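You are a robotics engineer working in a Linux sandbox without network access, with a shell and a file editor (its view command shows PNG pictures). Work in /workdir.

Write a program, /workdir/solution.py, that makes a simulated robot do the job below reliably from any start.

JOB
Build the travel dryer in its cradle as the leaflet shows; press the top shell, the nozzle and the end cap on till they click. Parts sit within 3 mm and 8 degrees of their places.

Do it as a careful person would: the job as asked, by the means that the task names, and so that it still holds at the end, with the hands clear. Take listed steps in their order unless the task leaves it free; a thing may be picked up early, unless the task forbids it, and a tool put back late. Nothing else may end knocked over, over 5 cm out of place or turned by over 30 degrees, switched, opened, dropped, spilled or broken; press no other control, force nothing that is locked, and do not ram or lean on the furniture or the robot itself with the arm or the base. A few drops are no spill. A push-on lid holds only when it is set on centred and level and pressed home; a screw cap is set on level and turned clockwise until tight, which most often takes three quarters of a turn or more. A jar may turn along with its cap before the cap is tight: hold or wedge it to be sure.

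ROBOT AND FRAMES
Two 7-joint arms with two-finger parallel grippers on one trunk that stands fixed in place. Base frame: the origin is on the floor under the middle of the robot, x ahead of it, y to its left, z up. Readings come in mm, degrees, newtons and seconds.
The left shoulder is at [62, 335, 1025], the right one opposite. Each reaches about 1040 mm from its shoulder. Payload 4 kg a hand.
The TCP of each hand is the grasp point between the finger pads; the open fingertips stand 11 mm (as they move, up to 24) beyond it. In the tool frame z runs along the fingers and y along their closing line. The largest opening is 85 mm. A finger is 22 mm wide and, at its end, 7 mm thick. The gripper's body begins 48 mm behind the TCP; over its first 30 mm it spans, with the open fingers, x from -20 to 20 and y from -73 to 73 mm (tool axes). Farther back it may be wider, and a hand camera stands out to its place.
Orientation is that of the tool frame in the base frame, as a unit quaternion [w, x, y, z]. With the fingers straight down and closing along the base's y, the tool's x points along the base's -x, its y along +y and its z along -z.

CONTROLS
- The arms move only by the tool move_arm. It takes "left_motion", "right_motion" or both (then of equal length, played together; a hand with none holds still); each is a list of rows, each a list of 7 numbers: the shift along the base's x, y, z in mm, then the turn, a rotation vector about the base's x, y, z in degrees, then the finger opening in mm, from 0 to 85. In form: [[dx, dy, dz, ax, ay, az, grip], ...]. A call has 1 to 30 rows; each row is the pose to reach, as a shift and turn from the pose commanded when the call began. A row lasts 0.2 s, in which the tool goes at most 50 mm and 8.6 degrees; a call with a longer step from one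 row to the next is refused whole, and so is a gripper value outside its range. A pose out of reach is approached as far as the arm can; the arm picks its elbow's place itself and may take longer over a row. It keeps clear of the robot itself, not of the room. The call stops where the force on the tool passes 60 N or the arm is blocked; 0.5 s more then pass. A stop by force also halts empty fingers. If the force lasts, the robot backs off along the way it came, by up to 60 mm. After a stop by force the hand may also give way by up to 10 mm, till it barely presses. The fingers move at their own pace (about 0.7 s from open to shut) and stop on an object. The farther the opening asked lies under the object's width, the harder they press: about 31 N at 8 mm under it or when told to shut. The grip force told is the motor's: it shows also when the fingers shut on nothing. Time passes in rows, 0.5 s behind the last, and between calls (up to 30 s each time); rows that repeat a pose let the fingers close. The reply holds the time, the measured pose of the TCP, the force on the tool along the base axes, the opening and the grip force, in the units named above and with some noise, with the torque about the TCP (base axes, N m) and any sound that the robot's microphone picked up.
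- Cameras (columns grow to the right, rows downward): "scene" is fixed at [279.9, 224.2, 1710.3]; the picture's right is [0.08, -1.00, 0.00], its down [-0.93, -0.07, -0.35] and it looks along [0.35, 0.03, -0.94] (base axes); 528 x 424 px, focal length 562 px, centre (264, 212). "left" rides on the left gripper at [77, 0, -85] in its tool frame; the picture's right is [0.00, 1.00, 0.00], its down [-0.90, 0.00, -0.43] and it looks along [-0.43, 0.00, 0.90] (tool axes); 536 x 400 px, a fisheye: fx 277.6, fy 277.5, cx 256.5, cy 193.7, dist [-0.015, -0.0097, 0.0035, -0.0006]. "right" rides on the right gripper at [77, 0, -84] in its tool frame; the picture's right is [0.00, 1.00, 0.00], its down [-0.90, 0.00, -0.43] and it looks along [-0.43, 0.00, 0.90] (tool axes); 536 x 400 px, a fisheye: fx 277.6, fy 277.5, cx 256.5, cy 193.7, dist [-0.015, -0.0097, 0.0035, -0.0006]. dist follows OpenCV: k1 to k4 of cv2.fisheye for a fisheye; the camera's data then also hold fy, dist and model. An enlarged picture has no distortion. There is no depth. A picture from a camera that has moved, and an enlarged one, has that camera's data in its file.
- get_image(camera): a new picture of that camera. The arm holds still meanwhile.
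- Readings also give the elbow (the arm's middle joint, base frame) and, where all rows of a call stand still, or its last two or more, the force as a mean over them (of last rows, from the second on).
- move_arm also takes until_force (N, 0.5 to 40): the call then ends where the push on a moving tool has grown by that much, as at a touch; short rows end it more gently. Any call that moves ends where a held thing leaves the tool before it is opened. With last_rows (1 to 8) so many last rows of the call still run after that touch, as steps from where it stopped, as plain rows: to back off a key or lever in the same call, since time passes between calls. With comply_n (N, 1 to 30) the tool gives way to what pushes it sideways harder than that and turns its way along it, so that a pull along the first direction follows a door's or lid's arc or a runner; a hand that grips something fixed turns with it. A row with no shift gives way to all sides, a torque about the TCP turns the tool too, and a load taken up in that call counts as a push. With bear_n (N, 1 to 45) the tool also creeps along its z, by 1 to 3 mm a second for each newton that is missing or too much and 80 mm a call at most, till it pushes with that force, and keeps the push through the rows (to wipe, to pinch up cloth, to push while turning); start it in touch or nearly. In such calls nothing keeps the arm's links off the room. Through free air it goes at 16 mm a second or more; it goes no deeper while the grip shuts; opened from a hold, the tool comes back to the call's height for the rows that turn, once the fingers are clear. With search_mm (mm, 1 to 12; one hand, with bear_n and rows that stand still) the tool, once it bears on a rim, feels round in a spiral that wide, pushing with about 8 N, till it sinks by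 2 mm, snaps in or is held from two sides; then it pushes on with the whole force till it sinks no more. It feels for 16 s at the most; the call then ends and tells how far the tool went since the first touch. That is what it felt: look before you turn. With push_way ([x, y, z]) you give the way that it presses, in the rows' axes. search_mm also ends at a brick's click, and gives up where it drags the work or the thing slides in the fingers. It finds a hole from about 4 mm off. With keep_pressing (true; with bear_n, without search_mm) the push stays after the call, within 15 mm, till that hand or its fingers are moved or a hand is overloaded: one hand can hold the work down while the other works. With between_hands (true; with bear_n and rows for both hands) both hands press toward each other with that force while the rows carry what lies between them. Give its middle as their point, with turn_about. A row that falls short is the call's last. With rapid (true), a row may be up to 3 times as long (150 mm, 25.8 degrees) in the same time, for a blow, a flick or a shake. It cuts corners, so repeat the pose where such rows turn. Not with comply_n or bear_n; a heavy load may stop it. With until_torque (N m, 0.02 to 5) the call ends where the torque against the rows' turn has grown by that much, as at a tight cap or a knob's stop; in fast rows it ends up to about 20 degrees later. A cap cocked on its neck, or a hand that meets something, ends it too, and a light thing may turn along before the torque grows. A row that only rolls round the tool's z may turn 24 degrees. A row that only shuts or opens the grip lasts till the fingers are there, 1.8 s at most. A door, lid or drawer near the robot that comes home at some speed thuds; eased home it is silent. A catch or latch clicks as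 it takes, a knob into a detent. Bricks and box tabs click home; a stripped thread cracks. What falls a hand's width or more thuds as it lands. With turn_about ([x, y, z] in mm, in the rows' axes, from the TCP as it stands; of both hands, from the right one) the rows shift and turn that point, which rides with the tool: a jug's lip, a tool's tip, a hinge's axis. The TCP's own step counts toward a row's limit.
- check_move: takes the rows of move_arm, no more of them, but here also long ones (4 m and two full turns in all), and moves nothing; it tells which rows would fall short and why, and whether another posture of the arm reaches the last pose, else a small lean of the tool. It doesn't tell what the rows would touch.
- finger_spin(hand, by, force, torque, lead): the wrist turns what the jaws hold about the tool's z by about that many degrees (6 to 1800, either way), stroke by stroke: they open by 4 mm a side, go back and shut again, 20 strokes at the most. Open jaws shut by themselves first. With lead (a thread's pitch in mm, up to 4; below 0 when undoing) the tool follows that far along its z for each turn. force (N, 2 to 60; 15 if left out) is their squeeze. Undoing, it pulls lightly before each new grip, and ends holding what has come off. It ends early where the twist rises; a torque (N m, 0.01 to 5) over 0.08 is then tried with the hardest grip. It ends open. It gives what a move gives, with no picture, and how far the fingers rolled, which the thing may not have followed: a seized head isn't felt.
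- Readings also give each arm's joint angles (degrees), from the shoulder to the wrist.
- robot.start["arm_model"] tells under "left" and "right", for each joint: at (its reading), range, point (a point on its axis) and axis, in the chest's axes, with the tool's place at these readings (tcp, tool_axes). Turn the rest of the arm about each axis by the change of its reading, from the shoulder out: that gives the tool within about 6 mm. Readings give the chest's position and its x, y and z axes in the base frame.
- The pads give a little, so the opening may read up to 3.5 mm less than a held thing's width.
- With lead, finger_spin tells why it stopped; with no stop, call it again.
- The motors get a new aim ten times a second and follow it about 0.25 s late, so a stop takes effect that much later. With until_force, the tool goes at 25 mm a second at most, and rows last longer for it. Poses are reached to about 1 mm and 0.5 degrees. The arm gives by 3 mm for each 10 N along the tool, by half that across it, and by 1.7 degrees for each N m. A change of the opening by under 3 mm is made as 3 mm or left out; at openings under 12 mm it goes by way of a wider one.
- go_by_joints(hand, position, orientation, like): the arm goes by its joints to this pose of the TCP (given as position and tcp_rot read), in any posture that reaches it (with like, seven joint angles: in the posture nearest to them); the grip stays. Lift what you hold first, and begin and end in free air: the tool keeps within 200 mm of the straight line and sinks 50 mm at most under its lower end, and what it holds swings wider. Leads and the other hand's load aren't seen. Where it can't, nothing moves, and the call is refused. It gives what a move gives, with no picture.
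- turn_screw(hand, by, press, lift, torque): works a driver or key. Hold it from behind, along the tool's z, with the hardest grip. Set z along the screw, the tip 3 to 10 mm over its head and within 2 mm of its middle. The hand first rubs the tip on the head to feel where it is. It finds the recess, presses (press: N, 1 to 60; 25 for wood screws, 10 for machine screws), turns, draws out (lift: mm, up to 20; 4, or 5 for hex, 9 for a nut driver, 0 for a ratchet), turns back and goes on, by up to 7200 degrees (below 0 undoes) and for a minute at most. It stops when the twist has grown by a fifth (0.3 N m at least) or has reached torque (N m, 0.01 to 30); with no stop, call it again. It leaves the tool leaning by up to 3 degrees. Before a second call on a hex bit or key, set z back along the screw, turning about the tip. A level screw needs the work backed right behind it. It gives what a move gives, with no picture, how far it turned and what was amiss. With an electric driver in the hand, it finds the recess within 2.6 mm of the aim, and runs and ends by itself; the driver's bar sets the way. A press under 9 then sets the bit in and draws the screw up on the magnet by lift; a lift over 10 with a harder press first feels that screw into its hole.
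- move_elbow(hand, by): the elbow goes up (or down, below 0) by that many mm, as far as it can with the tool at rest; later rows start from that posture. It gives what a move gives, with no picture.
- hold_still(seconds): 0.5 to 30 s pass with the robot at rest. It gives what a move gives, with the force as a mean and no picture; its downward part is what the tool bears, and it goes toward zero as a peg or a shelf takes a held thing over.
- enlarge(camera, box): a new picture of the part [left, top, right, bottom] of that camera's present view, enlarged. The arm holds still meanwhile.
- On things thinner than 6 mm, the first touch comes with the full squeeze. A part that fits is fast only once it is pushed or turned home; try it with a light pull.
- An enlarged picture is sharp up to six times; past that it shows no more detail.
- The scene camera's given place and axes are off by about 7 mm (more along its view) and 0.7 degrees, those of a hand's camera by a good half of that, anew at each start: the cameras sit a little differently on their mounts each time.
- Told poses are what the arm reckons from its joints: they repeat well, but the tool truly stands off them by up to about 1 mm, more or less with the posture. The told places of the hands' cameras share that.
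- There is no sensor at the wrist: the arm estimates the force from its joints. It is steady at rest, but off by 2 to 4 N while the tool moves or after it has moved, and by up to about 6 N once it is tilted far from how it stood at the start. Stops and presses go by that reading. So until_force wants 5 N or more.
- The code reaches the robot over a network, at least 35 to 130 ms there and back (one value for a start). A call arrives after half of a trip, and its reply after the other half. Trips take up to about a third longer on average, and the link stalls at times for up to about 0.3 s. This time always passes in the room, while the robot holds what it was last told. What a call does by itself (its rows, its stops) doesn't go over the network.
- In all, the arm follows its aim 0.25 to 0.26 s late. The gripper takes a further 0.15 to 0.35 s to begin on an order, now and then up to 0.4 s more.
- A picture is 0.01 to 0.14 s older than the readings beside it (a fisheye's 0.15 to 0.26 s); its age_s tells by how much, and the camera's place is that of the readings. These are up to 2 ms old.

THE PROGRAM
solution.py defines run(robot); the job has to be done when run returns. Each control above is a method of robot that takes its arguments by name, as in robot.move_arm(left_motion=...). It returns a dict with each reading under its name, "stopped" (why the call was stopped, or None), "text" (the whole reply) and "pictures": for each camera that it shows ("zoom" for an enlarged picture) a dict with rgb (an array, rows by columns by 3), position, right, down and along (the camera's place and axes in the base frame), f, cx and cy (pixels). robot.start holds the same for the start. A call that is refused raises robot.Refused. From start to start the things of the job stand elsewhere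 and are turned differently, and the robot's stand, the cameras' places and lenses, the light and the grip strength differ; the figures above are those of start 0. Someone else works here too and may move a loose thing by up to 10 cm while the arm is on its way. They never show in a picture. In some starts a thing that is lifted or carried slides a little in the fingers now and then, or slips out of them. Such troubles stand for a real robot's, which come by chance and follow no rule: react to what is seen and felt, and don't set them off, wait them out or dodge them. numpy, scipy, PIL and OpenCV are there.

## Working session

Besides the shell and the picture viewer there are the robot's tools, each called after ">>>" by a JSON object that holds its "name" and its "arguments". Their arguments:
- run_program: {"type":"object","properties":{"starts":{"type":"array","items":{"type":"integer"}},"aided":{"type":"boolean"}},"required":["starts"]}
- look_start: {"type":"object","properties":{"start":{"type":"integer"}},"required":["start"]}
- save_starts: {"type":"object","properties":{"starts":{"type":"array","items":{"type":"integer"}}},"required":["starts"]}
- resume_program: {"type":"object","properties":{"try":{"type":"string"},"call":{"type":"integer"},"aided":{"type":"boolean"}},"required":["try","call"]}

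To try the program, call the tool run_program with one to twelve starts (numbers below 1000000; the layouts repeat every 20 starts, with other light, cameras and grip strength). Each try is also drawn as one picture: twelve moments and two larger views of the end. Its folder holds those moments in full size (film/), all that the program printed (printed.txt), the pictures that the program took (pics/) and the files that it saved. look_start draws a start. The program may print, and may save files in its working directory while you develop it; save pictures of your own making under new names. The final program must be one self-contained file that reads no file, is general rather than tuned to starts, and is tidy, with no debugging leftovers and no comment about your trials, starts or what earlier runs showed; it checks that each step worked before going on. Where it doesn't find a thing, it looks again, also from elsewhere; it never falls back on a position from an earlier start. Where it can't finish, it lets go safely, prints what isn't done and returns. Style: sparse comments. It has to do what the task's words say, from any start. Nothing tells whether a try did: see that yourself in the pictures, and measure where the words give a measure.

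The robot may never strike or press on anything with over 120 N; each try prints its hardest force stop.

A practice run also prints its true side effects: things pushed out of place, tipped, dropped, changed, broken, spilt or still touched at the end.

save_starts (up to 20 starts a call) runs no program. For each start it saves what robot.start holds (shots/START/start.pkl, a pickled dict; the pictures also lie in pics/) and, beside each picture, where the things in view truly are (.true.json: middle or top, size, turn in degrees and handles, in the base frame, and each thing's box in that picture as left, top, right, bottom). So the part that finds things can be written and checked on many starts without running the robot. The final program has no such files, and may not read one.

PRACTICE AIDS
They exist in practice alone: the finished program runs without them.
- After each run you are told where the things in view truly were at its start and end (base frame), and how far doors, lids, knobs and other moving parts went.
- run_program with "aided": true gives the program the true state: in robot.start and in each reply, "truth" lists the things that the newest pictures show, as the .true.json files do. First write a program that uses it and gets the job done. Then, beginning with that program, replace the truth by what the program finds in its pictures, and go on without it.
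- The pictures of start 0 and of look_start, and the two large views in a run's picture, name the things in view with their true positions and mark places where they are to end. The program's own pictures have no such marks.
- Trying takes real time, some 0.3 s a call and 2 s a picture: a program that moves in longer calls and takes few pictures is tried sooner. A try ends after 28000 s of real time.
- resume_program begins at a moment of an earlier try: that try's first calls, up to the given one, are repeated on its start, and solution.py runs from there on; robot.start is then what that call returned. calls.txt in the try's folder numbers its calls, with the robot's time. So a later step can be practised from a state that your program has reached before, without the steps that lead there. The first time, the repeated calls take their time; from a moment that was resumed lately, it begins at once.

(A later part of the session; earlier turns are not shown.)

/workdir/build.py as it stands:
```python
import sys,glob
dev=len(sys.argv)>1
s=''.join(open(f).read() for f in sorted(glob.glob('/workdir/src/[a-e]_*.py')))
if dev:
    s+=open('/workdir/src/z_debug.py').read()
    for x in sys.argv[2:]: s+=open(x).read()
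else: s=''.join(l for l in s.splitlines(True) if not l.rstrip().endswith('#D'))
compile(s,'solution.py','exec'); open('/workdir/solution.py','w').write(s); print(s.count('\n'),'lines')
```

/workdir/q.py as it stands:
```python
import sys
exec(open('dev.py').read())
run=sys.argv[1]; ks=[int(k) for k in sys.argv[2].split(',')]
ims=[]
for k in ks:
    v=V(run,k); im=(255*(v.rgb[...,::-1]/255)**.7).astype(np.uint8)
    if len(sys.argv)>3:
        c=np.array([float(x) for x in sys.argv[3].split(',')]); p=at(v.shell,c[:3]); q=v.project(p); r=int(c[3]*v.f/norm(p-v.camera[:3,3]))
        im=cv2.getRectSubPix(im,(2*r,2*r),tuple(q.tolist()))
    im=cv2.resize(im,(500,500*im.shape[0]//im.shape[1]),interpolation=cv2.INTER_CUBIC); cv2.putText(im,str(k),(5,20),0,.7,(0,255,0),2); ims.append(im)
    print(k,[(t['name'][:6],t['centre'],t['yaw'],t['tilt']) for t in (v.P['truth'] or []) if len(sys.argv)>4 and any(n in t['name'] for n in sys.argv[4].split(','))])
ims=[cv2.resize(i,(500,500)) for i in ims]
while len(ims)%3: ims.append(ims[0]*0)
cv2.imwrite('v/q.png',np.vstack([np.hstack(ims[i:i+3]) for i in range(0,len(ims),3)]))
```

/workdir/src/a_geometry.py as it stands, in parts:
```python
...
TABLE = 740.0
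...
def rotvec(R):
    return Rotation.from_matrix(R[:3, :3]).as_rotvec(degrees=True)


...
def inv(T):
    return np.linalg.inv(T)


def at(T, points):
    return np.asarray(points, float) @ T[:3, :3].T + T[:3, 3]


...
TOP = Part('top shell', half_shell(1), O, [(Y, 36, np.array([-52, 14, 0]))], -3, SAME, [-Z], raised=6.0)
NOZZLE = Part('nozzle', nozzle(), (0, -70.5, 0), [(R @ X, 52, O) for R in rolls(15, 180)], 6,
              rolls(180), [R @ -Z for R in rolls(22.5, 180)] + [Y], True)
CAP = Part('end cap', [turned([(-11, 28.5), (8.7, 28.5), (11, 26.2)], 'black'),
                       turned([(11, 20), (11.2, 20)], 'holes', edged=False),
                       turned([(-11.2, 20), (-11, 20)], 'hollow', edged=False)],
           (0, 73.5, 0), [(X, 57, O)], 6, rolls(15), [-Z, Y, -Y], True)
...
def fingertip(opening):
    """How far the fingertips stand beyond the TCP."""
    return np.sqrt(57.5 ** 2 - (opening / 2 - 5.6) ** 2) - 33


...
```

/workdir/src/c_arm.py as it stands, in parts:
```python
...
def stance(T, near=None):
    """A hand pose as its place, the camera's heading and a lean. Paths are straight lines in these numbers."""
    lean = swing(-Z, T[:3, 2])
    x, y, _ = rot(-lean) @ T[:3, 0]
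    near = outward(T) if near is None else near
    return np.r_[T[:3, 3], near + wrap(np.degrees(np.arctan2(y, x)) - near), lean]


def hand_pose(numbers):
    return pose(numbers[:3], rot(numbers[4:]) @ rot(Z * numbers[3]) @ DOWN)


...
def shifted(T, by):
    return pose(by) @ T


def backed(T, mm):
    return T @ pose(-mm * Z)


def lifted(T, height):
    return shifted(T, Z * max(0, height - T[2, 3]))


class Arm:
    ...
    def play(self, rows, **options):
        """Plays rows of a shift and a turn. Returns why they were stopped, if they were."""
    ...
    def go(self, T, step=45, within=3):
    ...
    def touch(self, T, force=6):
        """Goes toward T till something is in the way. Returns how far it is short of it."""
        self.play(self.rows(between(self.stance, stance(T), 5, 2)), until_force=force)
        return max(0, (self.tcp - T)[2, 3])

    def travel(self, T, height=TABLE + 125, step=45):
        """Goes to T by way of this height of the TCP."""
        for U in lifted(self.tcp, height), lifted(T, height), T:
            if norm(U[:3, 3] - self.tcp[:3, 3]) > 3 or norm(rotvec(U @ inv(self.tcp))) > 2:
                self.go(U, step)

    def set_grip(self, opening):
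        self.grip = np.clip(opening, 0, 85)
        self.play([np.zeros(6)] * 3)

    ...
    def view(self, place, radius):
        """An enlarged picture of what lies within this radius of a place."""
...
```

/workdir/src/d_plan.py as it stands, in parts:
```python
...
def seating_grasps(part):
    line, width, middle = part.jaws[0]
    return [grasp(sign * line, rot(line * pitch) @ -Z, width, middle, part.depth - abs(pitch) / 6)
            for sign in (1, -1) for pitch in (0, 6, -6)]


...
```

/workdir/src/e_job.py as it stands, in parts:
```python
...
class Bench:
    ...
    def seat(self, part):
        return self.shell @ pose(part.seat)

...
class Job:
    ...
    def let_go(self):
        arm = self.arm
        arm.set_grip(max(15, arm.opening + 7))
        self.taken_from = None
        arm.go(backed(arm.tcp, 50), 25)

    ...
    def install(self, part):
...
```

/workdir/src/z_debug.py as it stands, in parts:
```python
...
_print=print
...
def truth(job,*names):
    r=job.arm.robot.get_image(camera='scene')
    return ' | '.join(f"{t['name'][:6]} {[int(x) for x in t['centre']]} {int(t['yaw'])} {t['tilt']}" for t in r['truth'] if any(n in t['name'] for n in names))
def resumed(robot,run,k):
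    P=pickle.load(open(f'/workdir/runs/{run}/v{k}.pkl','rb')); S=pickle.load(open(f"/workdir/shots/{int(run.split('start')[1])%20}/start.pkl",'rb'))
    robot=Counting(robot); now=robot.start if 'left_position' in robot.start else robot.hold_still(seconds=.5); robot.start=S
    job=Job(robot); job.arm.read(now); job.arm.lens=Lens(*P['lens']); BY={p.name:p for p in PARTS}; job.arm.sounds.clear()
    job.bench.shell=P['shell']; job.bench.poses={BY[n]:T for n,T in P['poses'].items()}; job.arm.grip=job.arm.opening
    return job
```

>>> {"name": "resume_program", "arguments": {"try": "026_start0", "call": 784, "aided": true}}

```text
start 0: the program ran to its end; ended at 972 s after 35 calls; force stops 0; side effects: none; picture: runs/030_start0/film.png
truly, at the start (base frame, mm): heater middle [750.0, 412.0, 760.0], turned -168.0 degrees; fan motor middle [773.0, 499.0, 760.0], turned -85.0 degrees; mouth grille middle [682.0, 420.0, 761.0], turned 0.0 degrees; intake screen middle [682.0, 500.0, 764.0], turned 0.0 degrees; cold shot button middle [608.0, -9.0, 750.0], turned -133.0 degrees; switch block middle [567.0, 216.0, 750.0], turned 95.0 degrees; capacitor middle [568.0, 270.0, 750.0], turned -33.0 degrees; cord inlet middle [803.0, 296.0, 750.0], turned 40.0 degrees; top shell middle [713.0, 110.0, 763.0], turned -100.0 degrees; slim nozzle middle [596.0, 410.0, 766.0], turned 90.0 degrees; end cap middle [595.0, 511.0, 769.0], turned 180.0 degrees; new fan middle [668.0, -53.0, 752.0], turned -90.0 degrees; filter cap middle [728.0, -188.0, 884.0], turned -25.0 degrees; blow-dryer body middle [749.0, -142.0, 813.0], turned -25.0 degrees
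truly, at the end (base frame, mm): cold shot button middle [700.0, 301.0, 785.0], turned -90.0 degrees; switch block middle [672.0, 301.0, 785.0], turned -90.0 degrees; top shell middle [690.0, 293.0, 801.0], turned -90.0 degrees; slim nozzle middle [743.0, 207.0, 786.0], turned 172.0 degrees; end cap middle [743.0, 367.0, 786.0], turned -180.0 degrees; bottom shell middle [690.0, 293.0, 771.0], turned -90.0 degrees; travel dryer leaflet middle [933.0, 301.0, 873.0], turned -90.0 degrees; new fan middle [668.0, -53.0, 752.0], turned -90.0 degrees; blow-dryer body middle [749.0, -142.0, 813.0], turned -25.0 degrees; filter cap middle [728.0, -188.0, 884.0], turned -25.0 degrees; little funnel middle [703.0, -416.0, 762.0], turned -90.0 degrees
start top sh [690, 292, 801] -90 0 | slim n [743, 205, 786] 148 92 | end ca [743, 366, 786] 180 90 | bottom [690, 292, 771] -90 0 [] [-1.7  1.6 -1. ] [742.9 372.6 848.4]
it does not click
pressed top top sh [690, 292, 801] -90 0 | slim n [743, 205, 786] 148 92 | end ca [743, 366, 786] 179 90 | bottom [690, 292, 771] -90 0 [] [ 0.9 -0.2 -1.4] [743.8 301.7 885.2]
gripped top sh [690, 292, 801] -90 0 | slim n [743, 205, 785] 148 92 | end ca [743, 366, 786] 180 90 | bottom [690, 292, 771] -90 0 | filter [728, -188, 884] -25 0 [] [-0.9 -2.  -1.4] [743.3 223.6 800.1]
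0 top sh [690, 293, 801] -90 0 | slim n [744, 207, 786] 150 92 | end ca [743, 367, 786] 180 90 | bottom [690, 293, 771] -90 0 | filter [728, -188, 884] -25 0 [] [ 1.5 -3.7 -1.1] [743.7 224.8 800.4]
1 top sh [690, 294, 801] -89 0 | slim n [745, 207, 787] 150 92 | end ca [743, 368, 786] 179 90 | bottom [691, 294, 771] -89 0 | filter [728, -188, 884] -25 0 [] [ 3.1 -6.3 -0.2] [744.4 225.7 800.9]
2 top sh [691, 294, 802] -89 1 | slim n [745, 208, 787] 154 92 | end ca [743, 368, 786] 178 91 | bottom [691, 294, 772] -89 1 | filter [728, -188, 884] -25 0 [] [  3.1 -10.2  -1.8] [744.9 226.2 801.8]
3 top sh [691, 294, 802] -89 1 | slim n [746, 209, 788] 156 91 | end ca [742, 369, 787] 178 91 | bottom [691, 294, 772] -89 1 | filter [728, -188, 884] -25 0 [] [  4.7 -12.   -0.5] [745.5 227.2 802.7]
4 top sh [691, 295, 803] -88 1 | slim n [747, 210, 790] 160 91 | end ca [741, 370, 787] 178 91 | bottom [691, 295, 773] -88 1 | filter [728, -188, 884] -25 0 [] [  7.4 -15.6  -0.2] [746.6 228.4 804. ]
5 top sh [691, 295, 803] -88 2 | slim n [748, 211, 790] 170 91 | end ca [741, 371, 788] 179 91 | bottom [692, 295, 773] -88 2 | filter [728, -188, 884] -25 0 [] [  6.  -18.1   0.3] [747.1 229.9 804.4]
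6 top sh [691, 296, 803] -87 2 | slim n [749, 213, 791] -177 90 | end ca [740, 372, 789] 179 91 | bottom [692, 295, 773] -87 2 | filter [728, -188, 884] -25 0 [] [  8.7 -21.6   0.6] [747.6 231.5 805.3]
eased top sh [690, 295, 803] -88 1 | slim n [747, 211, 789] 164 91 | end ca [741, 370, 789] -177 90 | bottom [691, 295, 772] -88 1 | filter [728, -188, 884] -25 0 [] [ 4.4 -0.3  0.6] [746.3 229.4 803. ]
let go top sh [690, 293, 801] -90 0 | slim n [743, 207, 786] 172 91 | end ca [743, 367, 786] -180 90 | bottom [690, 293, 771] -90 0 | filter [728, -188, 884] -25 0 [] [-0.6  0.  -0.6] [743.3 229.8 851.2]
```

```bash
cd /workdir && cat > x2.py <<'E'

def run(robot):
    job=resumed(robot,'026_start0',81); arm=job.arm; b=job.bench
    def T(tag): _print(tag,truth(job,'top shell','nozzle','end cap'),arm.sounds,arm.force,arm.stance[:3].round(1)); arm.sounds.clear()
    arm.go(lifted(arm.tcp,TABLE+125))
    for part in NOZZLE,CAP:
        s=np.sign(part.seat[1])
        g=[g for g in seating_grasps(part) if g.hand[1,0]*s>0][0]
        hand=b.seat(part)@g.hand
        arm.grip=g.width+8; arm.travel(backed(hand,40)); arm.touch(hand); arm.set_grip(g.width-9); T('gripped')
        for k in range(8):
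            arm.play([[0,3*s,0,0,0,0]]); pop='pop' in arm.sounds; T(k)
            if pop: break
        job.let_go(); T('let go')
E
python3 build.py dev x2.py
```

```text
1363 lines
```

>>> {"name": "resume_program", "arguments": {"try": "026_start0", "call": 784, "aided": true}}

```text
start 0: the program ran to its end; ended at 979 s after 40 calls; force stops 0; side effects: none; picture: runs/031_start0/film.png
truly, at the start (base frame, mm): heater middle [750.0, 412.0, 760.0], turned -168.0 degrees; fan motor middle [773.0, 499.0, 760.0], turned -85.0 degrees; mouth grille middle [682.0, 420.0, 761.0], turned 0.0 degrees; intake screen middle [682.0, 500.0, 764.0], turned 0.0 degrees; cold shot button middle [608.0, -9.0, 750.0], turned -133.0 degrees; switch block middle [567.0, 216.0, 750.0], turned 95.0 degrees; capacitor middle [568.0, 270.0, 750.0], turned -33.0 degrees; cord inlet middle [803.0, 296.0, 750.0], turned 40.0 degrees; top shell middle [713.0, 110.0, 763.0], turned -100.0 degrees; slim nozzle middle [596.0, 410.0, 766.0], turned 90.0 degrees; end cap middle [595.0, 511.0, 769.0], turned 180.0 degrees; new fan middle [668.0, -53.0, 752.0], turned -90.0 degrees; filter cap middle [728.0, -188.0, 884.0], turned -25.0 degrees; blow-dryer body middle [749.0, -142.0, 813.0], turned -25.0 degrees
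truly, at the end (base frame, mm): mouth grille middle [743.0, 241.0, 786.0], turned 0.0 degrees; switch block middle [671.0, 300.0, 785.0], turned -90.0 degrees; top shell middle [690.0, 289.0, 801.0], turned -91.0 degrees; slim nozzle middle [739.0, 178.0, 759.0], turned 67.0 degrees; end cap middle [744.0, 378.0, 769.0], turned 180.0 degrees; bottom shell middle [690.0, 293.0, 771.0], turned -90.0 degrees; travel dryer leaflet middle [933.0, 301.0, 873.0], turned -90.0 degrees; little funnel middle [703.0, -416.0, 762.0], turned -90.0 degrees
gripped top sh [690, 292, 801] -90 0 | slim n [744, 206, 786] 148 92 | end ca [743, 366, 786] 180 90 [] [-1.5  0.1  0.6] [743.6 222.9 801. ]
0 top sh [690, 292, 801] -90 0 | slim n [744, 206, 785] 146 92 | end ca [743, 366, 786] -180 90 [] [-3.2  2.9  0.7] [743.6 222.9 800.9]
1 top sh [690, 292, 801] -90 0 | slim n [743, 205, 785] 143 93 | end ca [744, 365, 786] -179 90 [] [-3.7  4.6  1.3] [743.6 222.4 800.7]
2 top sh [690, 291, 801] -90 0 | slim n [743, 205, 785] 141 93 | end ca [744, 365, 787] -179 90 [] [-4.6  7.2  1.1] [743.6 222.1 800.6]
3 top sh [690, 291, 801] -90 0 | slim n [743, 205, 785] 139 93 | end ca [744, 365, 787] -178 90 [] [-5.5 11.1  2.7] [743.5 221.9 800.7]
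4 top sh [690, 291, 801] -90 0 | slim n [744, 205, 785] 137 93 | end ca [744, 365, 787] -178 90 [] [-6.8 14.   3.3] [743.6 221.6 800.6]
5 top sh [690, 288, 801] -90 0 | slim n [744, 188, 785] 146 92 | end ca [743, 366, 786] 180 90 ['pop'] [-0.8 -0.7  0.7] [744.4 204.7 800.6]
let go top sh [690, 288, 801] -90 0 | slim n [739, 178, 759] 67 121 | end ca [743, 366, 786] 180 90 [] [-0.3  0.6 -1.6] [745.  204.8 850.4]
gripped top sh [690, 288, 801] -90 0 | slim n [739, 178, 759] 67 121 | end ca [743, 366, 786] 180 90 [] [ 0.4  0.9 -1.2] [743.5 367.4 799.9]
0 top sh [690, 288, 801] -91 0 | slim n [739, 178, 759] 67 121 | end ca [743, 366, 786] 179 90 [] [-3.  -1.4 -0.4] [743.6 367.7 799.9]
1 top sh [690, 289, 801] -90 0 | slim n [739, 178, 759] 67 121 | end ca [743, 367, 786] 178 90 [] [-3.7 -3.3  0.7] [743.4 368.1 799.8]
2 top sh [690, 289, 801] -90 0 | slim n [739, 178, 759] 67 121 | end ca [743, 367, 786] 178 90 [] [-2.7 -6.  -1.2] [743.4 368.7 800. ]
3 top sh [690, 289, 801] -91 0 | slim n [739, 178, 759] 67 121 | end ca [744, 378, 785] 180 90 ['pop'] [-1.9 -0.5 -1.1] [744.3 379.5 798.6]
let go top sh [690, 289, 801] -91 0 | slim n [739, 178, 759] 67 121 | end ca [744, 378, 769] 180 90 [] [-0.5  0.2 -1.5] [744.1 379.9 849.7]
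```

```bash
cd /workdir && python3 q.py 026_start0 57,60,61,64,65,68,71,77,81 0,0,0,95; for s in 1 2 3 5; do grep -E "(nozzle|end cap) (in hand)" runs/026_start$s/log.txt | cut -d' ' -f3 | tr '\n' ' '; echo; done
```

```text
57 []
60 []
61 []
64 []
65 []
68 []
71 []
77 []
81 []
p54 p55 p58 p59 
p54 p55 p58 p59 
p58 p59 p62 p63 
p56 p57 p60 p61 
```

View /workdir/v/q.png

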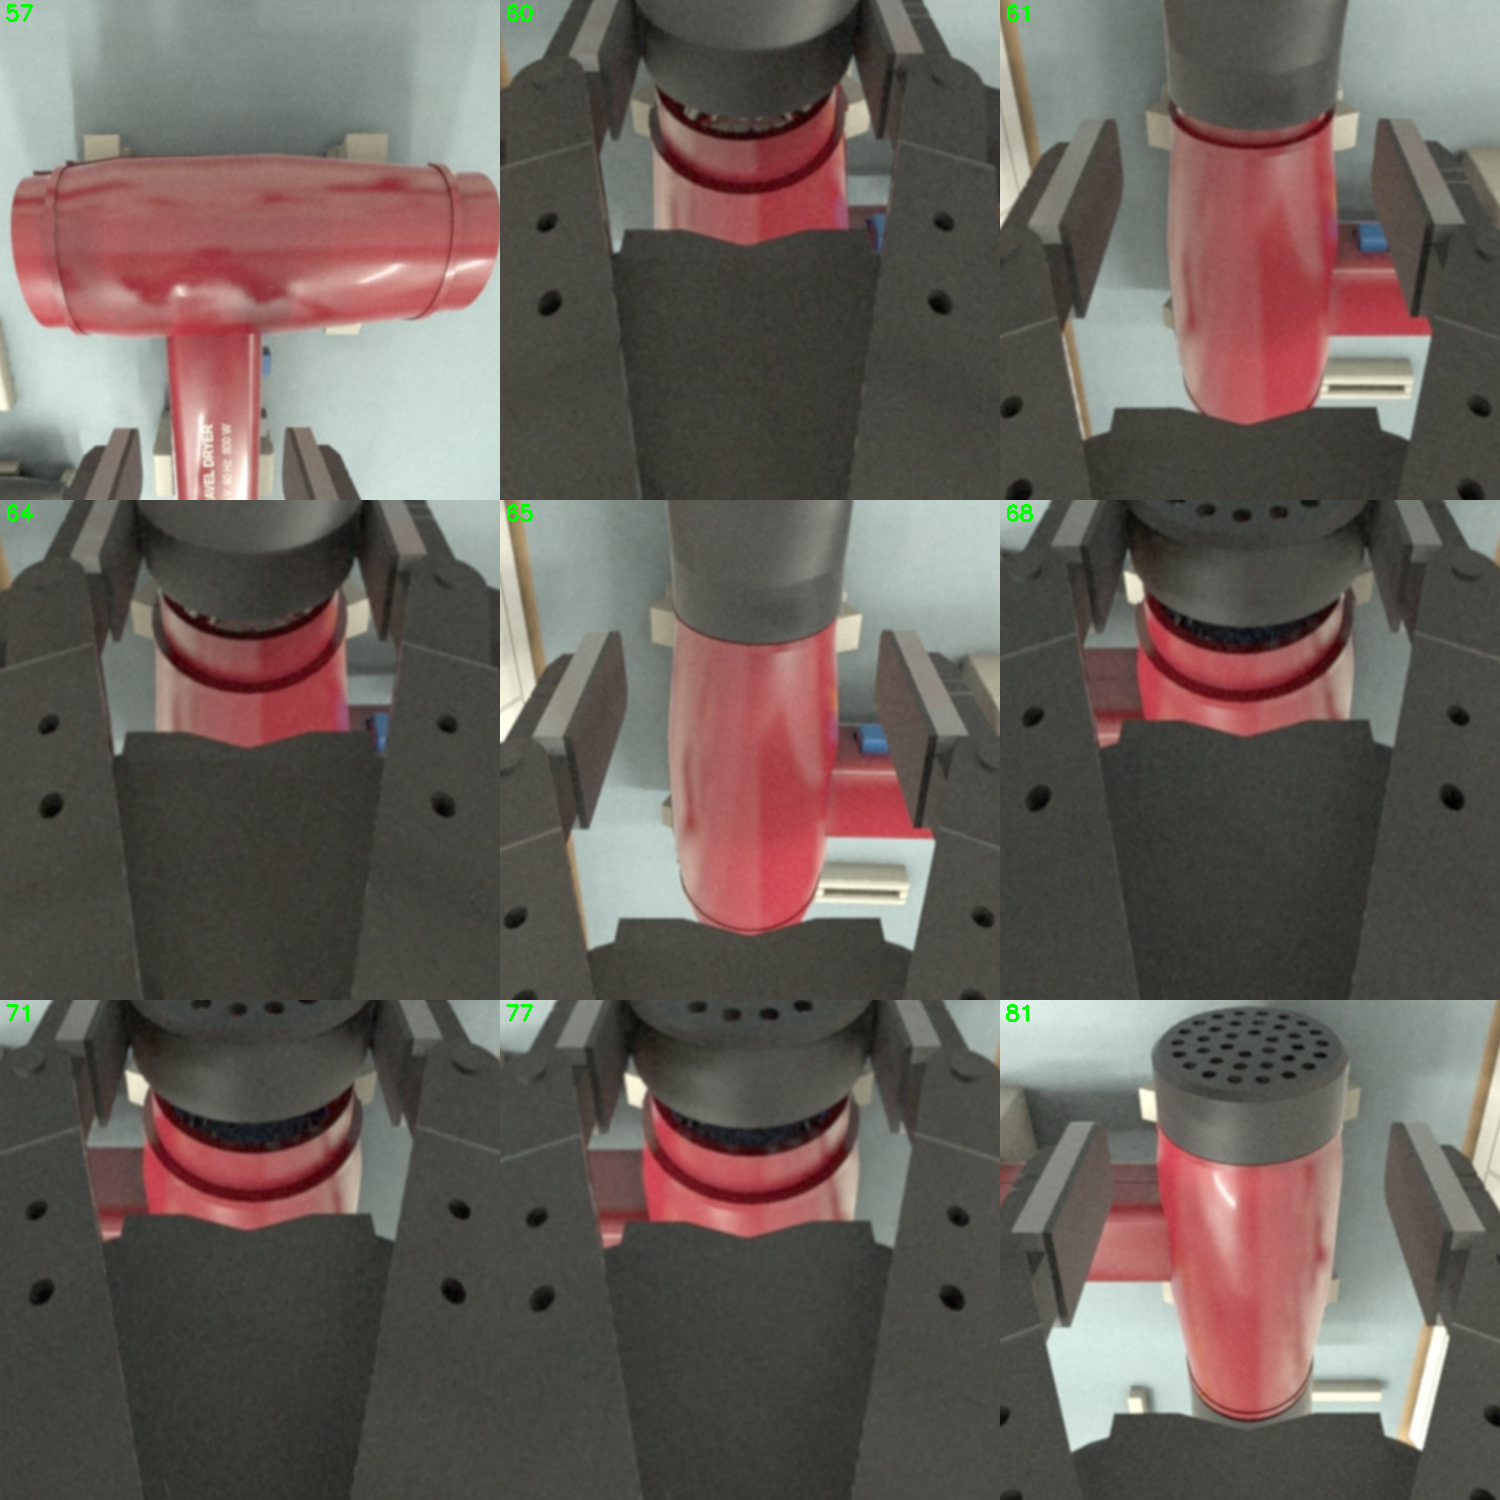

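```bash
cd /workdir && cat > x2.py <<'E'

def run(robot):
    job=resumed(robot,'026_start0',81); arm=job.arm; b=job.bench
    def T(tag): _print(tag,truth(job,'shell','nozzle','end cap'),arm.sounds,arm.force,arm.stance[:3].round(1)); arm.sounds.clear()
    arm.go(lifted(arm.tcp,TABLE+125))
    for x,y,z in (-60,14,14),(-103,14,14),(0,-42,26.5),(0,48,29.5),(0,0,29.9):
        hand = b.shell @ hand_pose(np.r_[x,y, z + fingertip(0), 0, O])
        arm.grip = 0
        arm.travel(shifted(hand, 12 * Z)); arm.touch(shifted(hand, -3 * Z)); z0=(arm.tcp-hand)[2,3]
        arm.play([np.zeros(6)] * 10, bear_n=35)
        T((x,y,round(z0,2),round((arm.tcp-hand)[2,3],2)))
        arm.go(shifted(hand, 25 * Z), 15)
    T('end')
E
python3 build.py dev x2.py
```

```text
1362 lines
```

>>> {"name": "resume_program", "arguments": {"try": "026_start0", "call": 784, "aided": true}}

```text
start 0: the program ran to its end; ended at 992 s after 43 calls; force stops 0; side effects: none; picture: runs/032_start0/film.png
truly, at the start (base frame, mm): heater middle [750.0, 412.0, 760.0], turned -168.0 degrees; fan motor middle [773.0, 499.0, 760.0], turned -85.0 degrees; mouth grille middle [682.0, 420.0, 761.0], turned 0.0 degrees; intake screen middle [682.0, 500.0, 764.0], turned 0.0 degrees; cold shot button middle [608.0, -9.0, 750.0], turned -133.0 degrees; switch block middle [567.0, 216.0, 750.0], turned 95.0 degrees; capacitor middle [568.0, 270.0, 750.0], turned -33.0 degrees; cord inlet middle [803.0, 296.0, 750.0], turned 40.0 degrees; top shell middle [713.0, 110.0, 763.0], turned -100.0 degrees; slim nozzle middle [596.0, 410.0, 766.0], turned 90.0 degrees; end cap middle [595.0, 511.0, 769.0], turned 180.0 degrees; new fan middle [668.0, -53.0, 752.0], turned -90.0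 degrees; filter cap middle [728.0, -188.0, 884.0], turned -25.0 degrees; blow-dryer body middle [749.0, -142.0, 813.0], turned -25.0 degrees
truly, at the end (base frame, mm): cold shot button middle [700.0, 300.0, 785.0], turned -90.0 degrees; switch block middle [671.0, 300.0, 785.0], turned -90.0 degrees; top shell middle [690.0, 292.0, 801.0], turned -90.0 degrees; slim nozzle middle [743.0, 206.0, 785.0], turned 148.0 degrees; end cap middle [743.0, 366.0, 786.0], turned 180.0 degrees; bottom shell middle [690.0, 292.0, 771.0], turned -90.0 degrees; travel dryer leaflet middle [933.0, 301.0, 873.0], turned -90.0 degrees; new fan middle [668.0, -53.0, 752.0], turned -90.0 degrees; little funnel middle [703.0, -416.0, 762.0], turned -90.0 degrees
(-60, 14, np.float64(0.47), np.float64(-0.03)) top sh [690, 292, 801] -90 0 | slim n [743, 205, 785] 147 92 | end ca [743, 366, 786] 180 90 | bottom [690, 292, 771] -90 0 ['snap'] [-15.9   1.8  35.2] [683.5 308.1 823.5]
(-103, 14, np.float64(0.77), np.float64(-0.03)) top sh [690, 292, 801] -90 0 | slim n [744, 205, 786] 147 92 | end ca [743, 366, 786] 180 90 | bottom [690, 292, 771] -90 0 [] [-13.6   4.   35.1] [640.9 308.2 823.5]
(0, -42, np.float64(1.07), np.float64(0.57)) top sh [690, 292, 801] -90 0 | slim n [744, 206, 785] 149 92 | end ca [743, 366, 786] 180 90 | bottom [690, 292, 771] -90 0 [] [-14.3   1.   35.8] [744.2 251.9 836.6]
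(0, 48, np.float64(0.67), np.float64(-0.33)) top sh [690, 292, 802] -90 1 | slim n [743, 205, 786] 152 92 | end ca [743, 366, 786] 179 90 | bottom [690, 292, 771] -90 1 [] [-15.6   0.5  36. ] [743.8 342.2 838.7]
(0, 0, np.float64(0.87), np.float64(0.47)) top sh [690, 292, 801] -90 0 | slim n [744, 205, 785] 150 92 | end ca [743, 366, 786] 180 90 | bottom [690, 292, 771] -90 0 [] [-16.2   1.3  34.9] [744.3 293.6 839.9]
end top sh [690, 292, 801] -90 0 | slim n [743, 206, 785] 148 92 | end ca [743, 366, 786] 180 90 | bottom [690, 292, 771] -90 0 [] [-0.7 -0.4 -0.8] [743.8 294.  864.2]
```

```bash
cd /workdir && cat > x2.py <<'E'

def ends(job):
    arm=job.arm; b=job.bench; arm.grip=85
    for p,h,ln in ([0,-73,0],-90,[25,0,0]),([0,73,0],90,[-25,0,0]):
        P=at(b.shell,p); T=backed(hand_pose(np.r_[P,h,ln]),45); arm.travel(T); arm.view(P,32)
    arm.go(lifted(arm.tcp,TABLE+125))
def run(robot):
    job=resumed(robot,'026_start0',57); arm=job.arm; b=job.bench; b.poses[TOP]=b.shell
    def T(tag): _print(tag,truth(job,'shell'),arm.sounds,arm.force,arm.stance[:3].round(1)); arm.sounds.clear()
    arm.go(lifted(arm.tcp,TABLE+125)); ends(job)
    x,y,z=-40,14,14
    hand = b.shell @ hand_pose(np.r_[x,y, z + fingertip(0), 0, O])
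    arm.grip = 0
    arm.travel(shifted(hand, 12 * Z)); arm.touch(shifted(hand, -3 * Z)); T('touch')
    for f in 12,18,24,30,36:
        arm.play([np.zeros(6)] * 6, bear_n=f, comply_n=2); s=bool(arm.sounds)
        T((f,(arm.tcp-hand)[:3,3].round(2),rotvec(arm.tcp@inv(hand)).round(1)))
        if s: break
    arm.go(shifted(hand, 25 * Z), 15)
    T('end'); ends(job)
E
python3 build.py dev x2.py
```

```text
1369 lines
```

>>> {"name": "resume_program", "arguments": {"try": "026_start0", "call": 501, "aided": true}}

```text
start 0: the program ran to its end; ended at 688 s after 40 calls; force stops 0; side effects: none; picture: runs/033_start0/film.png
truly, at the start (base frame, mm): heater middle [750.0, 412.0, 760.0], turned -168.0 degrees; fan motor middle [773.0, 499.0, 760.0], turned -85.0 degrees; mouth grille middle [682.0, 420.0, 761.0], turned 0.0 degrees; intake screen middle [682.0, 500.0, 764.0], turned 0.0 degrees; cold shot button middle [608.0, -9.0, 750.0], turned -133.0 degrees; switch block middle [567.0, 216.0, 750.0], turned 95.0 degrees; capacitor middle [568.0, 270.0, 750.0], turned -33.0 degrees; cord inlet middle [803.0, 296.0, 750.0], turned 40.0 degrees; top shell middle [713.0, 110.0, 763.0], turned -100.0 degrees; slim nozzle middle [596.0, 410.0, 766.0], turned 90.0 degrees; end cap middle [595.0, 511.0, 769.0], turned 180.0 degrees; new fan middle [668.0, -53.0, 752.0], turned -90.0 degrees; filter cap middle [728.0, -188.0, 884.0], turned -25.0 degrees; blow-dryer body middle [749.0, -142.0, 813.0], turned -25.0 degrees
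truly, at the end (base frame, mm): heater middle [743.0, 272.0, 786.0], turned -72.0 degrees; fan motor middle [743.0, 318.0, 786.0], turned -96.0 degrees; mouth grille middle [743.0, 240.0, 786.0], turned 0.0 degrees; intake screen middle [743.0, 346.0, 786.0], turned 0.0 degrees; cold shot button middle [700.0, 300.0, 785.0], turned -91.0 degrees; switch block middle [672.0, 300.0, 785.0], turned -90.0 degrees; capacitor middle [641.0, 307.0, 785.0], turned -90.0 degrees; top shell middle [690.0, 292.0, 801.0], turned -89.0 degrees; slim nozzle middle [596.0, 410.0, 766.0], turned 90.0 degrees; end cap middle [595.0, 511.0, 769.0], turned 180.0 degrees; bottom shell middle [690.0, 293.0, 771.0], turned -90.0 degrees; travel dryer leaflet middle [933.0, 301.0, 873.0], turned -90.0 degrees; little funnel middle [703.0, -416.0, 762.0], turned -90.0 degrees
touch top sh [690, 292, 802] -89 0 | bottom [690, 293, 771] -90 0 [] [-0.6  1.4 -0.1] [704.  308.  825.5]
(12, array([ 0.67, -0.26,  1.37]), array([ 0.9, -0.9,  0.2])) top sh [690, 292, 802] -89 1 | bottom [690, 293, 771] -90 0 [] [ 1.1  0.2 10.1] [704.2 307.6 824.9]
(18, array([ 0.67, -0.26,  0.97]), array([ 0.9, -1. ,  0.1])) top sh [691, 292, 801] -89 0 | bottom [690, 293, 771] -90 0 [] [-1.9  0.8 18.1] [704.2 307.6 824.5]
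(24, array([ 0.67, -0.16,  0.27]), array([0.7, 0.1, 0.1])) top sh [690, 292, 801] -89 0 | bottom [690, 293, 771] -90 0 ['snap'] [-2.1  1.3 23.4] [704.2 307.7 823.8]
end top sh [690, 292, 801] -89 0 | bottom [690, 293, 771] -90 0 [] [-0.4 -1.1 -1.4] [703.2 307.8 849. ]
```

```bash
cd /workdir && python3 q.py 033_start0 1,2,3,4
```

```text
1 []
2 []
3 []
4 []
```

View /workdir/v/q.png

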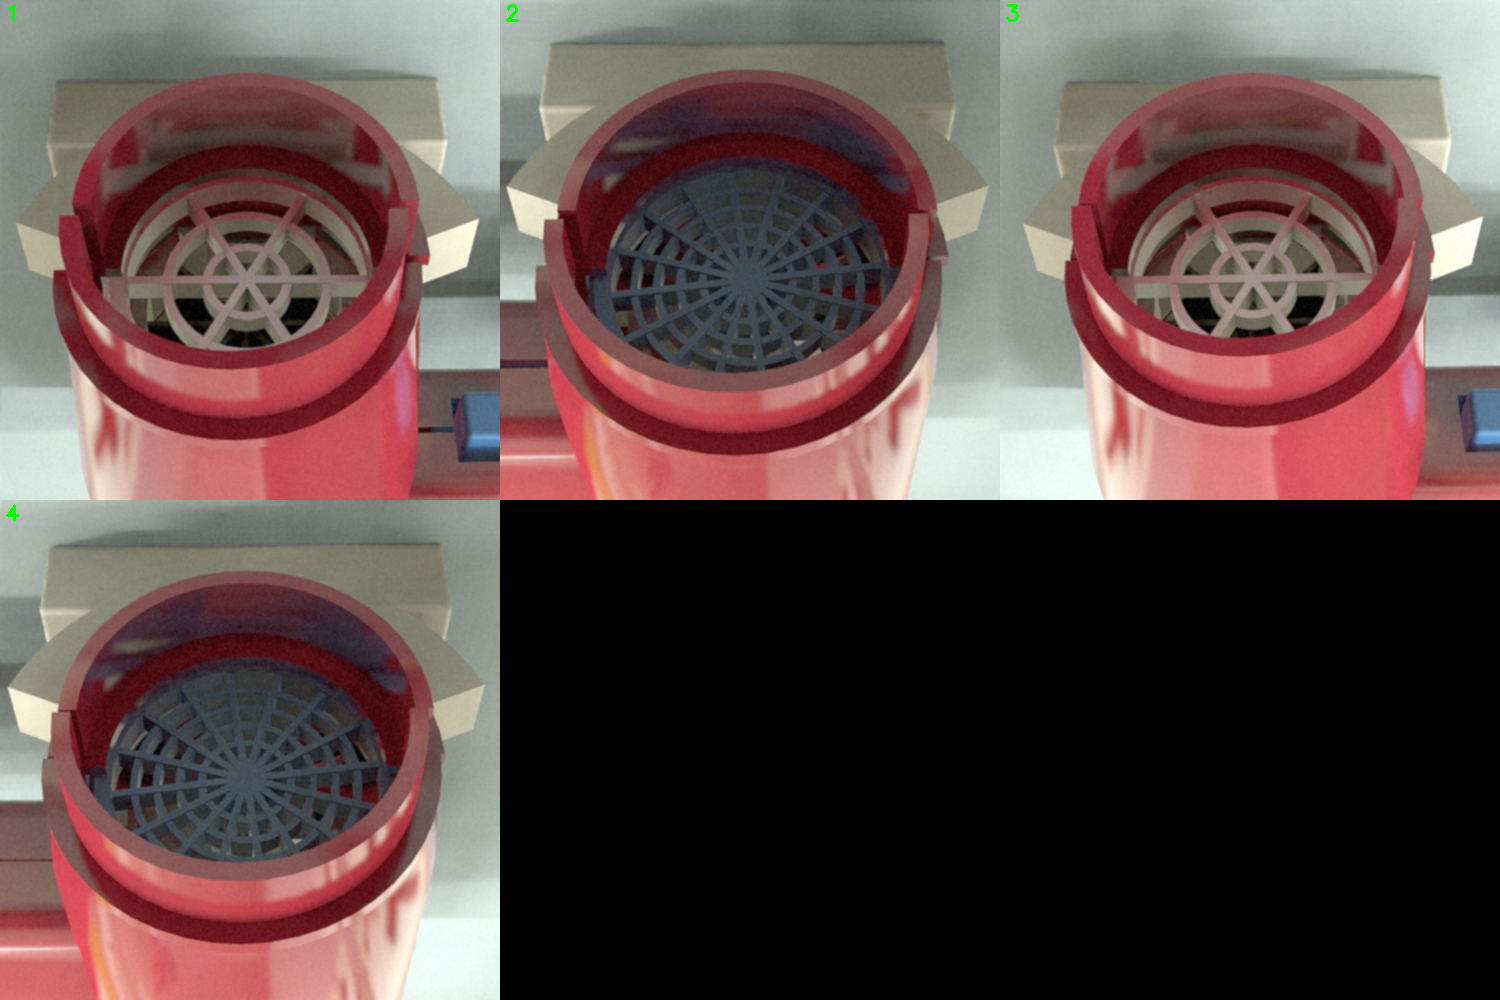

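```bash
cd /workdir && cat > x2.py <<'E'

def ends(job):
    arm=job.arm; b=job.bench; arm.grip=85
    for p,h,ln in ([0,-73,0],-90,[25,0,0]),([0,73,0],90,[-25,0,0]):
        P=at(b.shell,p); T=backed(hand_pose(np.r_[P,h,ln]),45); arm.travel(T); arm.view(P,32)
    arm.go(lifted(arm.tcp,TABLE+125))
def run(robot):
    job=resumed(robot,'026_start0',57); arm=job.arm; b=job.bench; b.poses[TOP]=b.shell
    def T(tag): _print(tag,truth(job,'shell'),arm.sounds,arm.force,arm.stance[:3].round(1),arm.opening); arm.sounds.clear()
    for x,y,w,h in (0,-73.5,46,-90),(0,74.5,51,-90),(-125.5,14,36,0):
        hand=b.shell@hand_pose(np.r_[x,y,fingertip(w)-6,h,O])
        arm.grip=w+8; arm.travel(shifted(hand,15*Z),TABLE+110); arm.touch(hand); arm.set_grip(w-4); T(('pinch',y)); arm.set_grip(w+8)
        if y>70: arm.go(lifted(arm.tcp,TABLE+125)); ends(job)
    arm.go(lifted(arm.tcp,TABLE+125)); ends(job)
    x,y,z=-40,14,14
    hand = b.shell @ hand_pose(np.r_[x,y, z + fingertip(0), 0, O])
    arm.grip = 0
    arm.travel(shifted(hand, 12 * Z)); arm.touch(shifted(hand, -3 * Z)); T('touch')
    for f in 28,36:
        arm.play([np.zeros(6)] * 10, bear_n=f, comply_n=2); s=bool(arm.sounds)
        T((f,(arm.tcp-hand)[:3,3].round(2),rotvec(arm.tcp@inv(hand)).round(1)))
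        if s: break
    arm.go(shifted(hand, 25 * Z), 15)
    T('end'); ends(job)
    job.install(NOZZLE); job.install(CAP); _print(arm.sounds)
E
python3 build.py dev x2.py
```

```text
1374 lines
```

>>> {"name": "resume_program", "arguments": {"try": "026_start0", "call": 501, "aided": true}}

```text
start 0: the program crashed; ended at 645 s after 19 calls; force stops 0; side effects: none; picture: runs/034_start0/film.png
truly, at the start (base frame, mm): heater middle [750.0, 412.0, 760.0], turned -168.0 degrees; fan motor middle [773.0, 499.0, 760.0], turned -85.0 degrees; mouth grille middle [682.0, 420.0, 761.0], turned 0.0 degrees; intake screen middle [682.0, 500.0, 764.0], turned 0.0 degrees; cold shot button middle [608.0, -9.0, 750.0], turned -133.0 degrees; switch block middle [567.0, 216.0, 750.0], turned 95.0 degrees; capacitor middle [568.0, 270.0, 750.0], turned -33.0 degrees; cord inlet middle [803.0, 296.0, 750.0], turned 40.0 degrees; top shell middle [713.0, 110.0, 763.0], turned -100.0 degrees; slim nozzle middle [596.0, 410.0, 766.0], turned 90.0 degrees; end cap middle [595.0, 511.0, 769.0], turned 180.0 degrees; new fan middle [668.0, -53.0, 752.0], turned -90.0 degrees; filter cap middle [728.0, -188.0, 884.0], turned -25.0 degrees; blow-dryer body middle [749.0, -142.0, 813.0], turned -25.0 degrees
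truly, at the end (base frame, mm): mouth grille middle [743.0, 241.0, 786.0], turned 0.0 degrees; cold shot button middle [700.0, 300.0, 785.0], turned -91.0 degrees; switch block middle [672.0, 300.0, 785.0], turned -90.0 degrees; top shell middle [690.0, 292.0, 802.0], turned -90.0 degrees; slim nozzle middle [596.0, 410.0, 766.0], turned 90.0 degrees; end cap middle [595.0, 511.0, 769.0], turned 180.0 degrees; bottom shell middle [690.0, 293.0, 771.0], turned -90.0 degrees; travel dryer leaflet middle [933.0, 301.0, 873.0], turned -90.0 degrees; new fan middle [668.0, -53.0, 752.0], turned -90.0 degrees; blow-dryer body middle [749.0, -142.0, 813.0], turned -25.0 degrees; filter cap middle [728.0, -188.0, 884.0], turned -25.0 degrees; dryer repair leaflet middle [935.0, -188.0, 873.0], turned -90.0 degrees; little funnel middle [703.0, -416.0, 762.0], turned -90.0 degrees
('pinch', -73.5) top sh [690, 292, 802] -90 0 | bottom [690, 293, 771] -90 0 [] [ 1.   0.3 -0.4] [743.3 220.4 801.3] 46.4
('pinch', 74.5) top sh [690, 292, 802] -90 0 | bottom [690, 293, 771] -90 0 [] [ 0.5 -0.4 -1.1] [743.2 368.5 800.7] 51.2
Traceback (most recent call last):
  File "solution.py", line 1362, in run
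    if y>70: arm.go(lifted(arm.tcp,TABLE+125)); ends(job)
                                                ~~~~^^^^^
  File "solution.py", line 1354, in ends
    P=at(b.shell,p); T=backed(hand_pose(np.r_[P,h,ln]),45); arm.travel(T); arm.view(P,32)
                                                            ~~~~~~~~~~^^^
  File "solution.py", line 721, in travel
    self.go(U, step)
    ~~~~~~~^^^^^^^^^
  File "solution.py", line 704, in go
    raise Mishap(f'the hand fell short ({stopped or "out of reach"})')
<run_path>.Mishap: the hand fell short (out of reach)
```

```bash
cd /workdir && python3 q.py 034_start0 1,3,5,2,4,6; grep -E "  !|PRINT|(nozzle|end cap) (enter|push|check)" runs/034_start0/log.txt | cut -d' ' -f4- | cut -c1-110
```

```text
Traceback (most recent call last):
  File "/workdir/q.py", line 6, in <module>
    v=V(run,k); im=(255*(v.rgb[...,::-1]/255)**.7).astype(np.uint8)
  File "<string>", line 12, in V
  File "<string>", line 8, in loadP
FileNotFoundError: [Errno 2] No such file or directory: '/workdir/runs/034_start0/v1.pkl'
```

View /workdir/v/q.png

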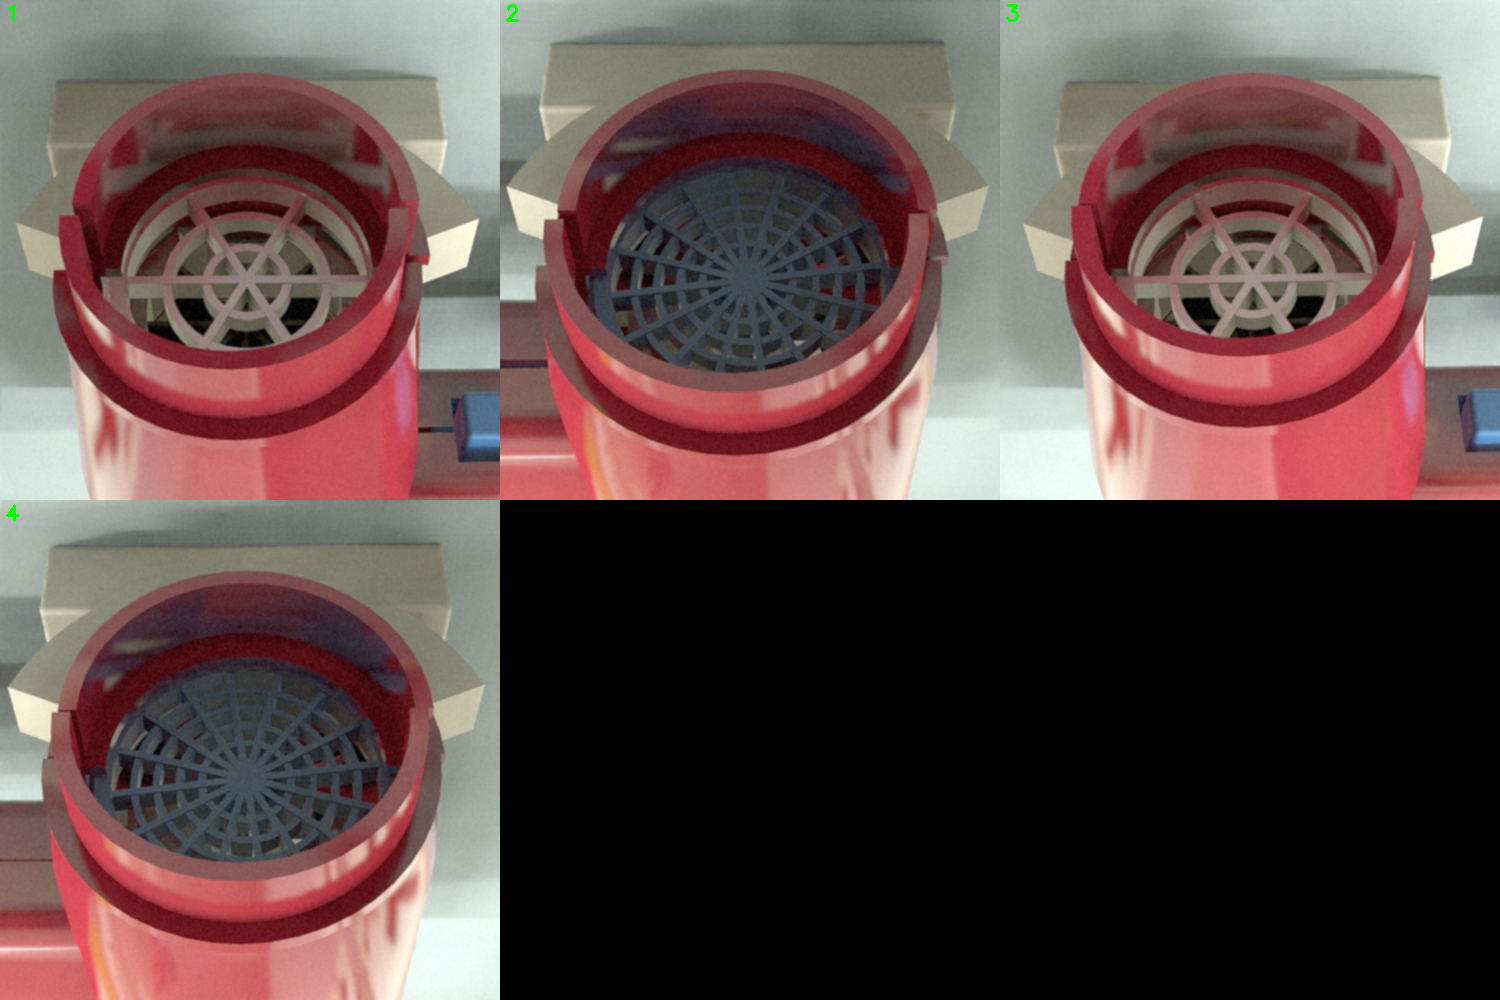

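```bash
cd /workdir && sed -i 's/-90,\[25,0,0\])/-90,[22,-6,0])/' x2.py && python3 build.py dev x2.py
```

```text
1374 lines
```

>>> {"name": "resume_program", "arguments": {"try": "026_start0", "call": 501, "aided": true}}

```text
start 0: the program crashed; ended at 1191 s after 468 calls; force stops 0; side effects: none; picture: runs/035_start0/film.png
truly, at the start (base frame, mm): heater middle [750.0, 412.0, 760.0], turned -168.0 degrees; fan motor middle [773.0, 499.0, 760.0], turned -85.0 degrees; mouth grille middle [682.0, 420.0, 761.0], turned 0.0 degrees; intake screen middle [682.0, 500.0, 764.0], turned 0.0 degrees; cold shot button middle [608.0, -9.0, 750.0], turned -133.0 degrees; switch block middle [567.0, 216.0, 750.0], turned 95.0 degrees; capacitor middle [568.0, 270.0, 750.0], turned -33.0 degrees; cord inlet middle [803.0, 296.0, 750.0], turned 40.0 degrees; top shell middle [713.0, 110.0, 763.0], turned -100.0 degrees; slim nozzle middle [596.0, 410.0, 766.0], turned 90.0 degrees; end cap middle [595.0, 511.0, 769.0], turned 180.0 degrees; new fan middle [668.0, -53.0, 752.0], turned -90.0 degrees; filter cap middle [728.0, -188.0, 884.0], turned -25.0 degrees; blow-dryer body middle [749.0, -142.0, 813.0], turned -25.0 degrees
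truly, at the end (base frame, mm): cold shot button middle [698.0, 219.0, 775.0], turned -97.0 degrees; switch block middle [670.0, 224.0, 768.0], turned -97.0 degrees; top shell middle [684.0, 211.0, 786.0], turned -97.0 degrees; slim nozzle middle [729.0, 121.0, 763.0], turned 45.0 degrees; end cap middle [596.0, 511.0, 768.0], turned 0.0 degrees; bottom shell middle [692.0, 217.0, 758.0], turned -97.0 degrees; travel dryer leaflet middle [933.0, 301.0, 873.0], turned -90.0 degrees; little funnel middle [703.0, -416.0, 762.0], turned -90.0 degrees
('pinch', -73.5) top sh [690, 292, 802] -90 0 | bottom [690, 293, 771] -90 0 [] [ 1.   0.3 -0.4] [743.3 220.4 801.3] 46.4
('pinch', 74.5) top sh [690, 292, 802] -90 0 | bottom [690, 293, 771] -90 0 [] [ 1.4 -0.5 -1.8] [743.5 368.7 800.4] 51.2
('pinch', 14) top sh [690, 292, 802] -90 0 | bottom [690, 292, 771] -90 0 [] [-0.2  0.9  1.6] [617.2 307.2 802.9] 36.0
touch top sh [691, 292, 802] -90 0 | bottom [690, 292, 771] -90 0 [] [-2.6 -0.4  6. ] [704.  307.8 825.1] 0.0
(28, array([-0.73,  0.34, -0.03]), array([-0.6, -1.3, -0.2])) top sh [690, 293, 801] -90 0 | bottom [690, 292, 771] -90 0 ['snap'] [-3.2  1.1 30.1] [702.8 308.2 823.5] 0.0
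end top sh [690, 292, 801] -90 0 | bottom [690, 292, 771] -90 0 [] [-0.4 -0.4 -0.1] [704.1 308.5 848.3] 0.0
784s end cap: it does not sit in its place; trying again
821s end cap: it slipped from the fingers; trying again
879s end cap: it does not click; trying again
938s end cap: it does not click; trying again
998s end cap: it does not click; trying again
1057s end cap: it does not click; trying again
1156s end cap: its pose is not clear; trying again
Traceback (most recent call last):
  File "solution.py", line 1374, in run
    job.install(NOZZLE); job.install(CAP); _print(arm.sounds)
                         ~~~~~~~~~~~^^^^^
  File "solution.py", line 1281, in install
    raise LookupError(f'the {part.name} would not go in')
LookupError: the end cap would not go in
```

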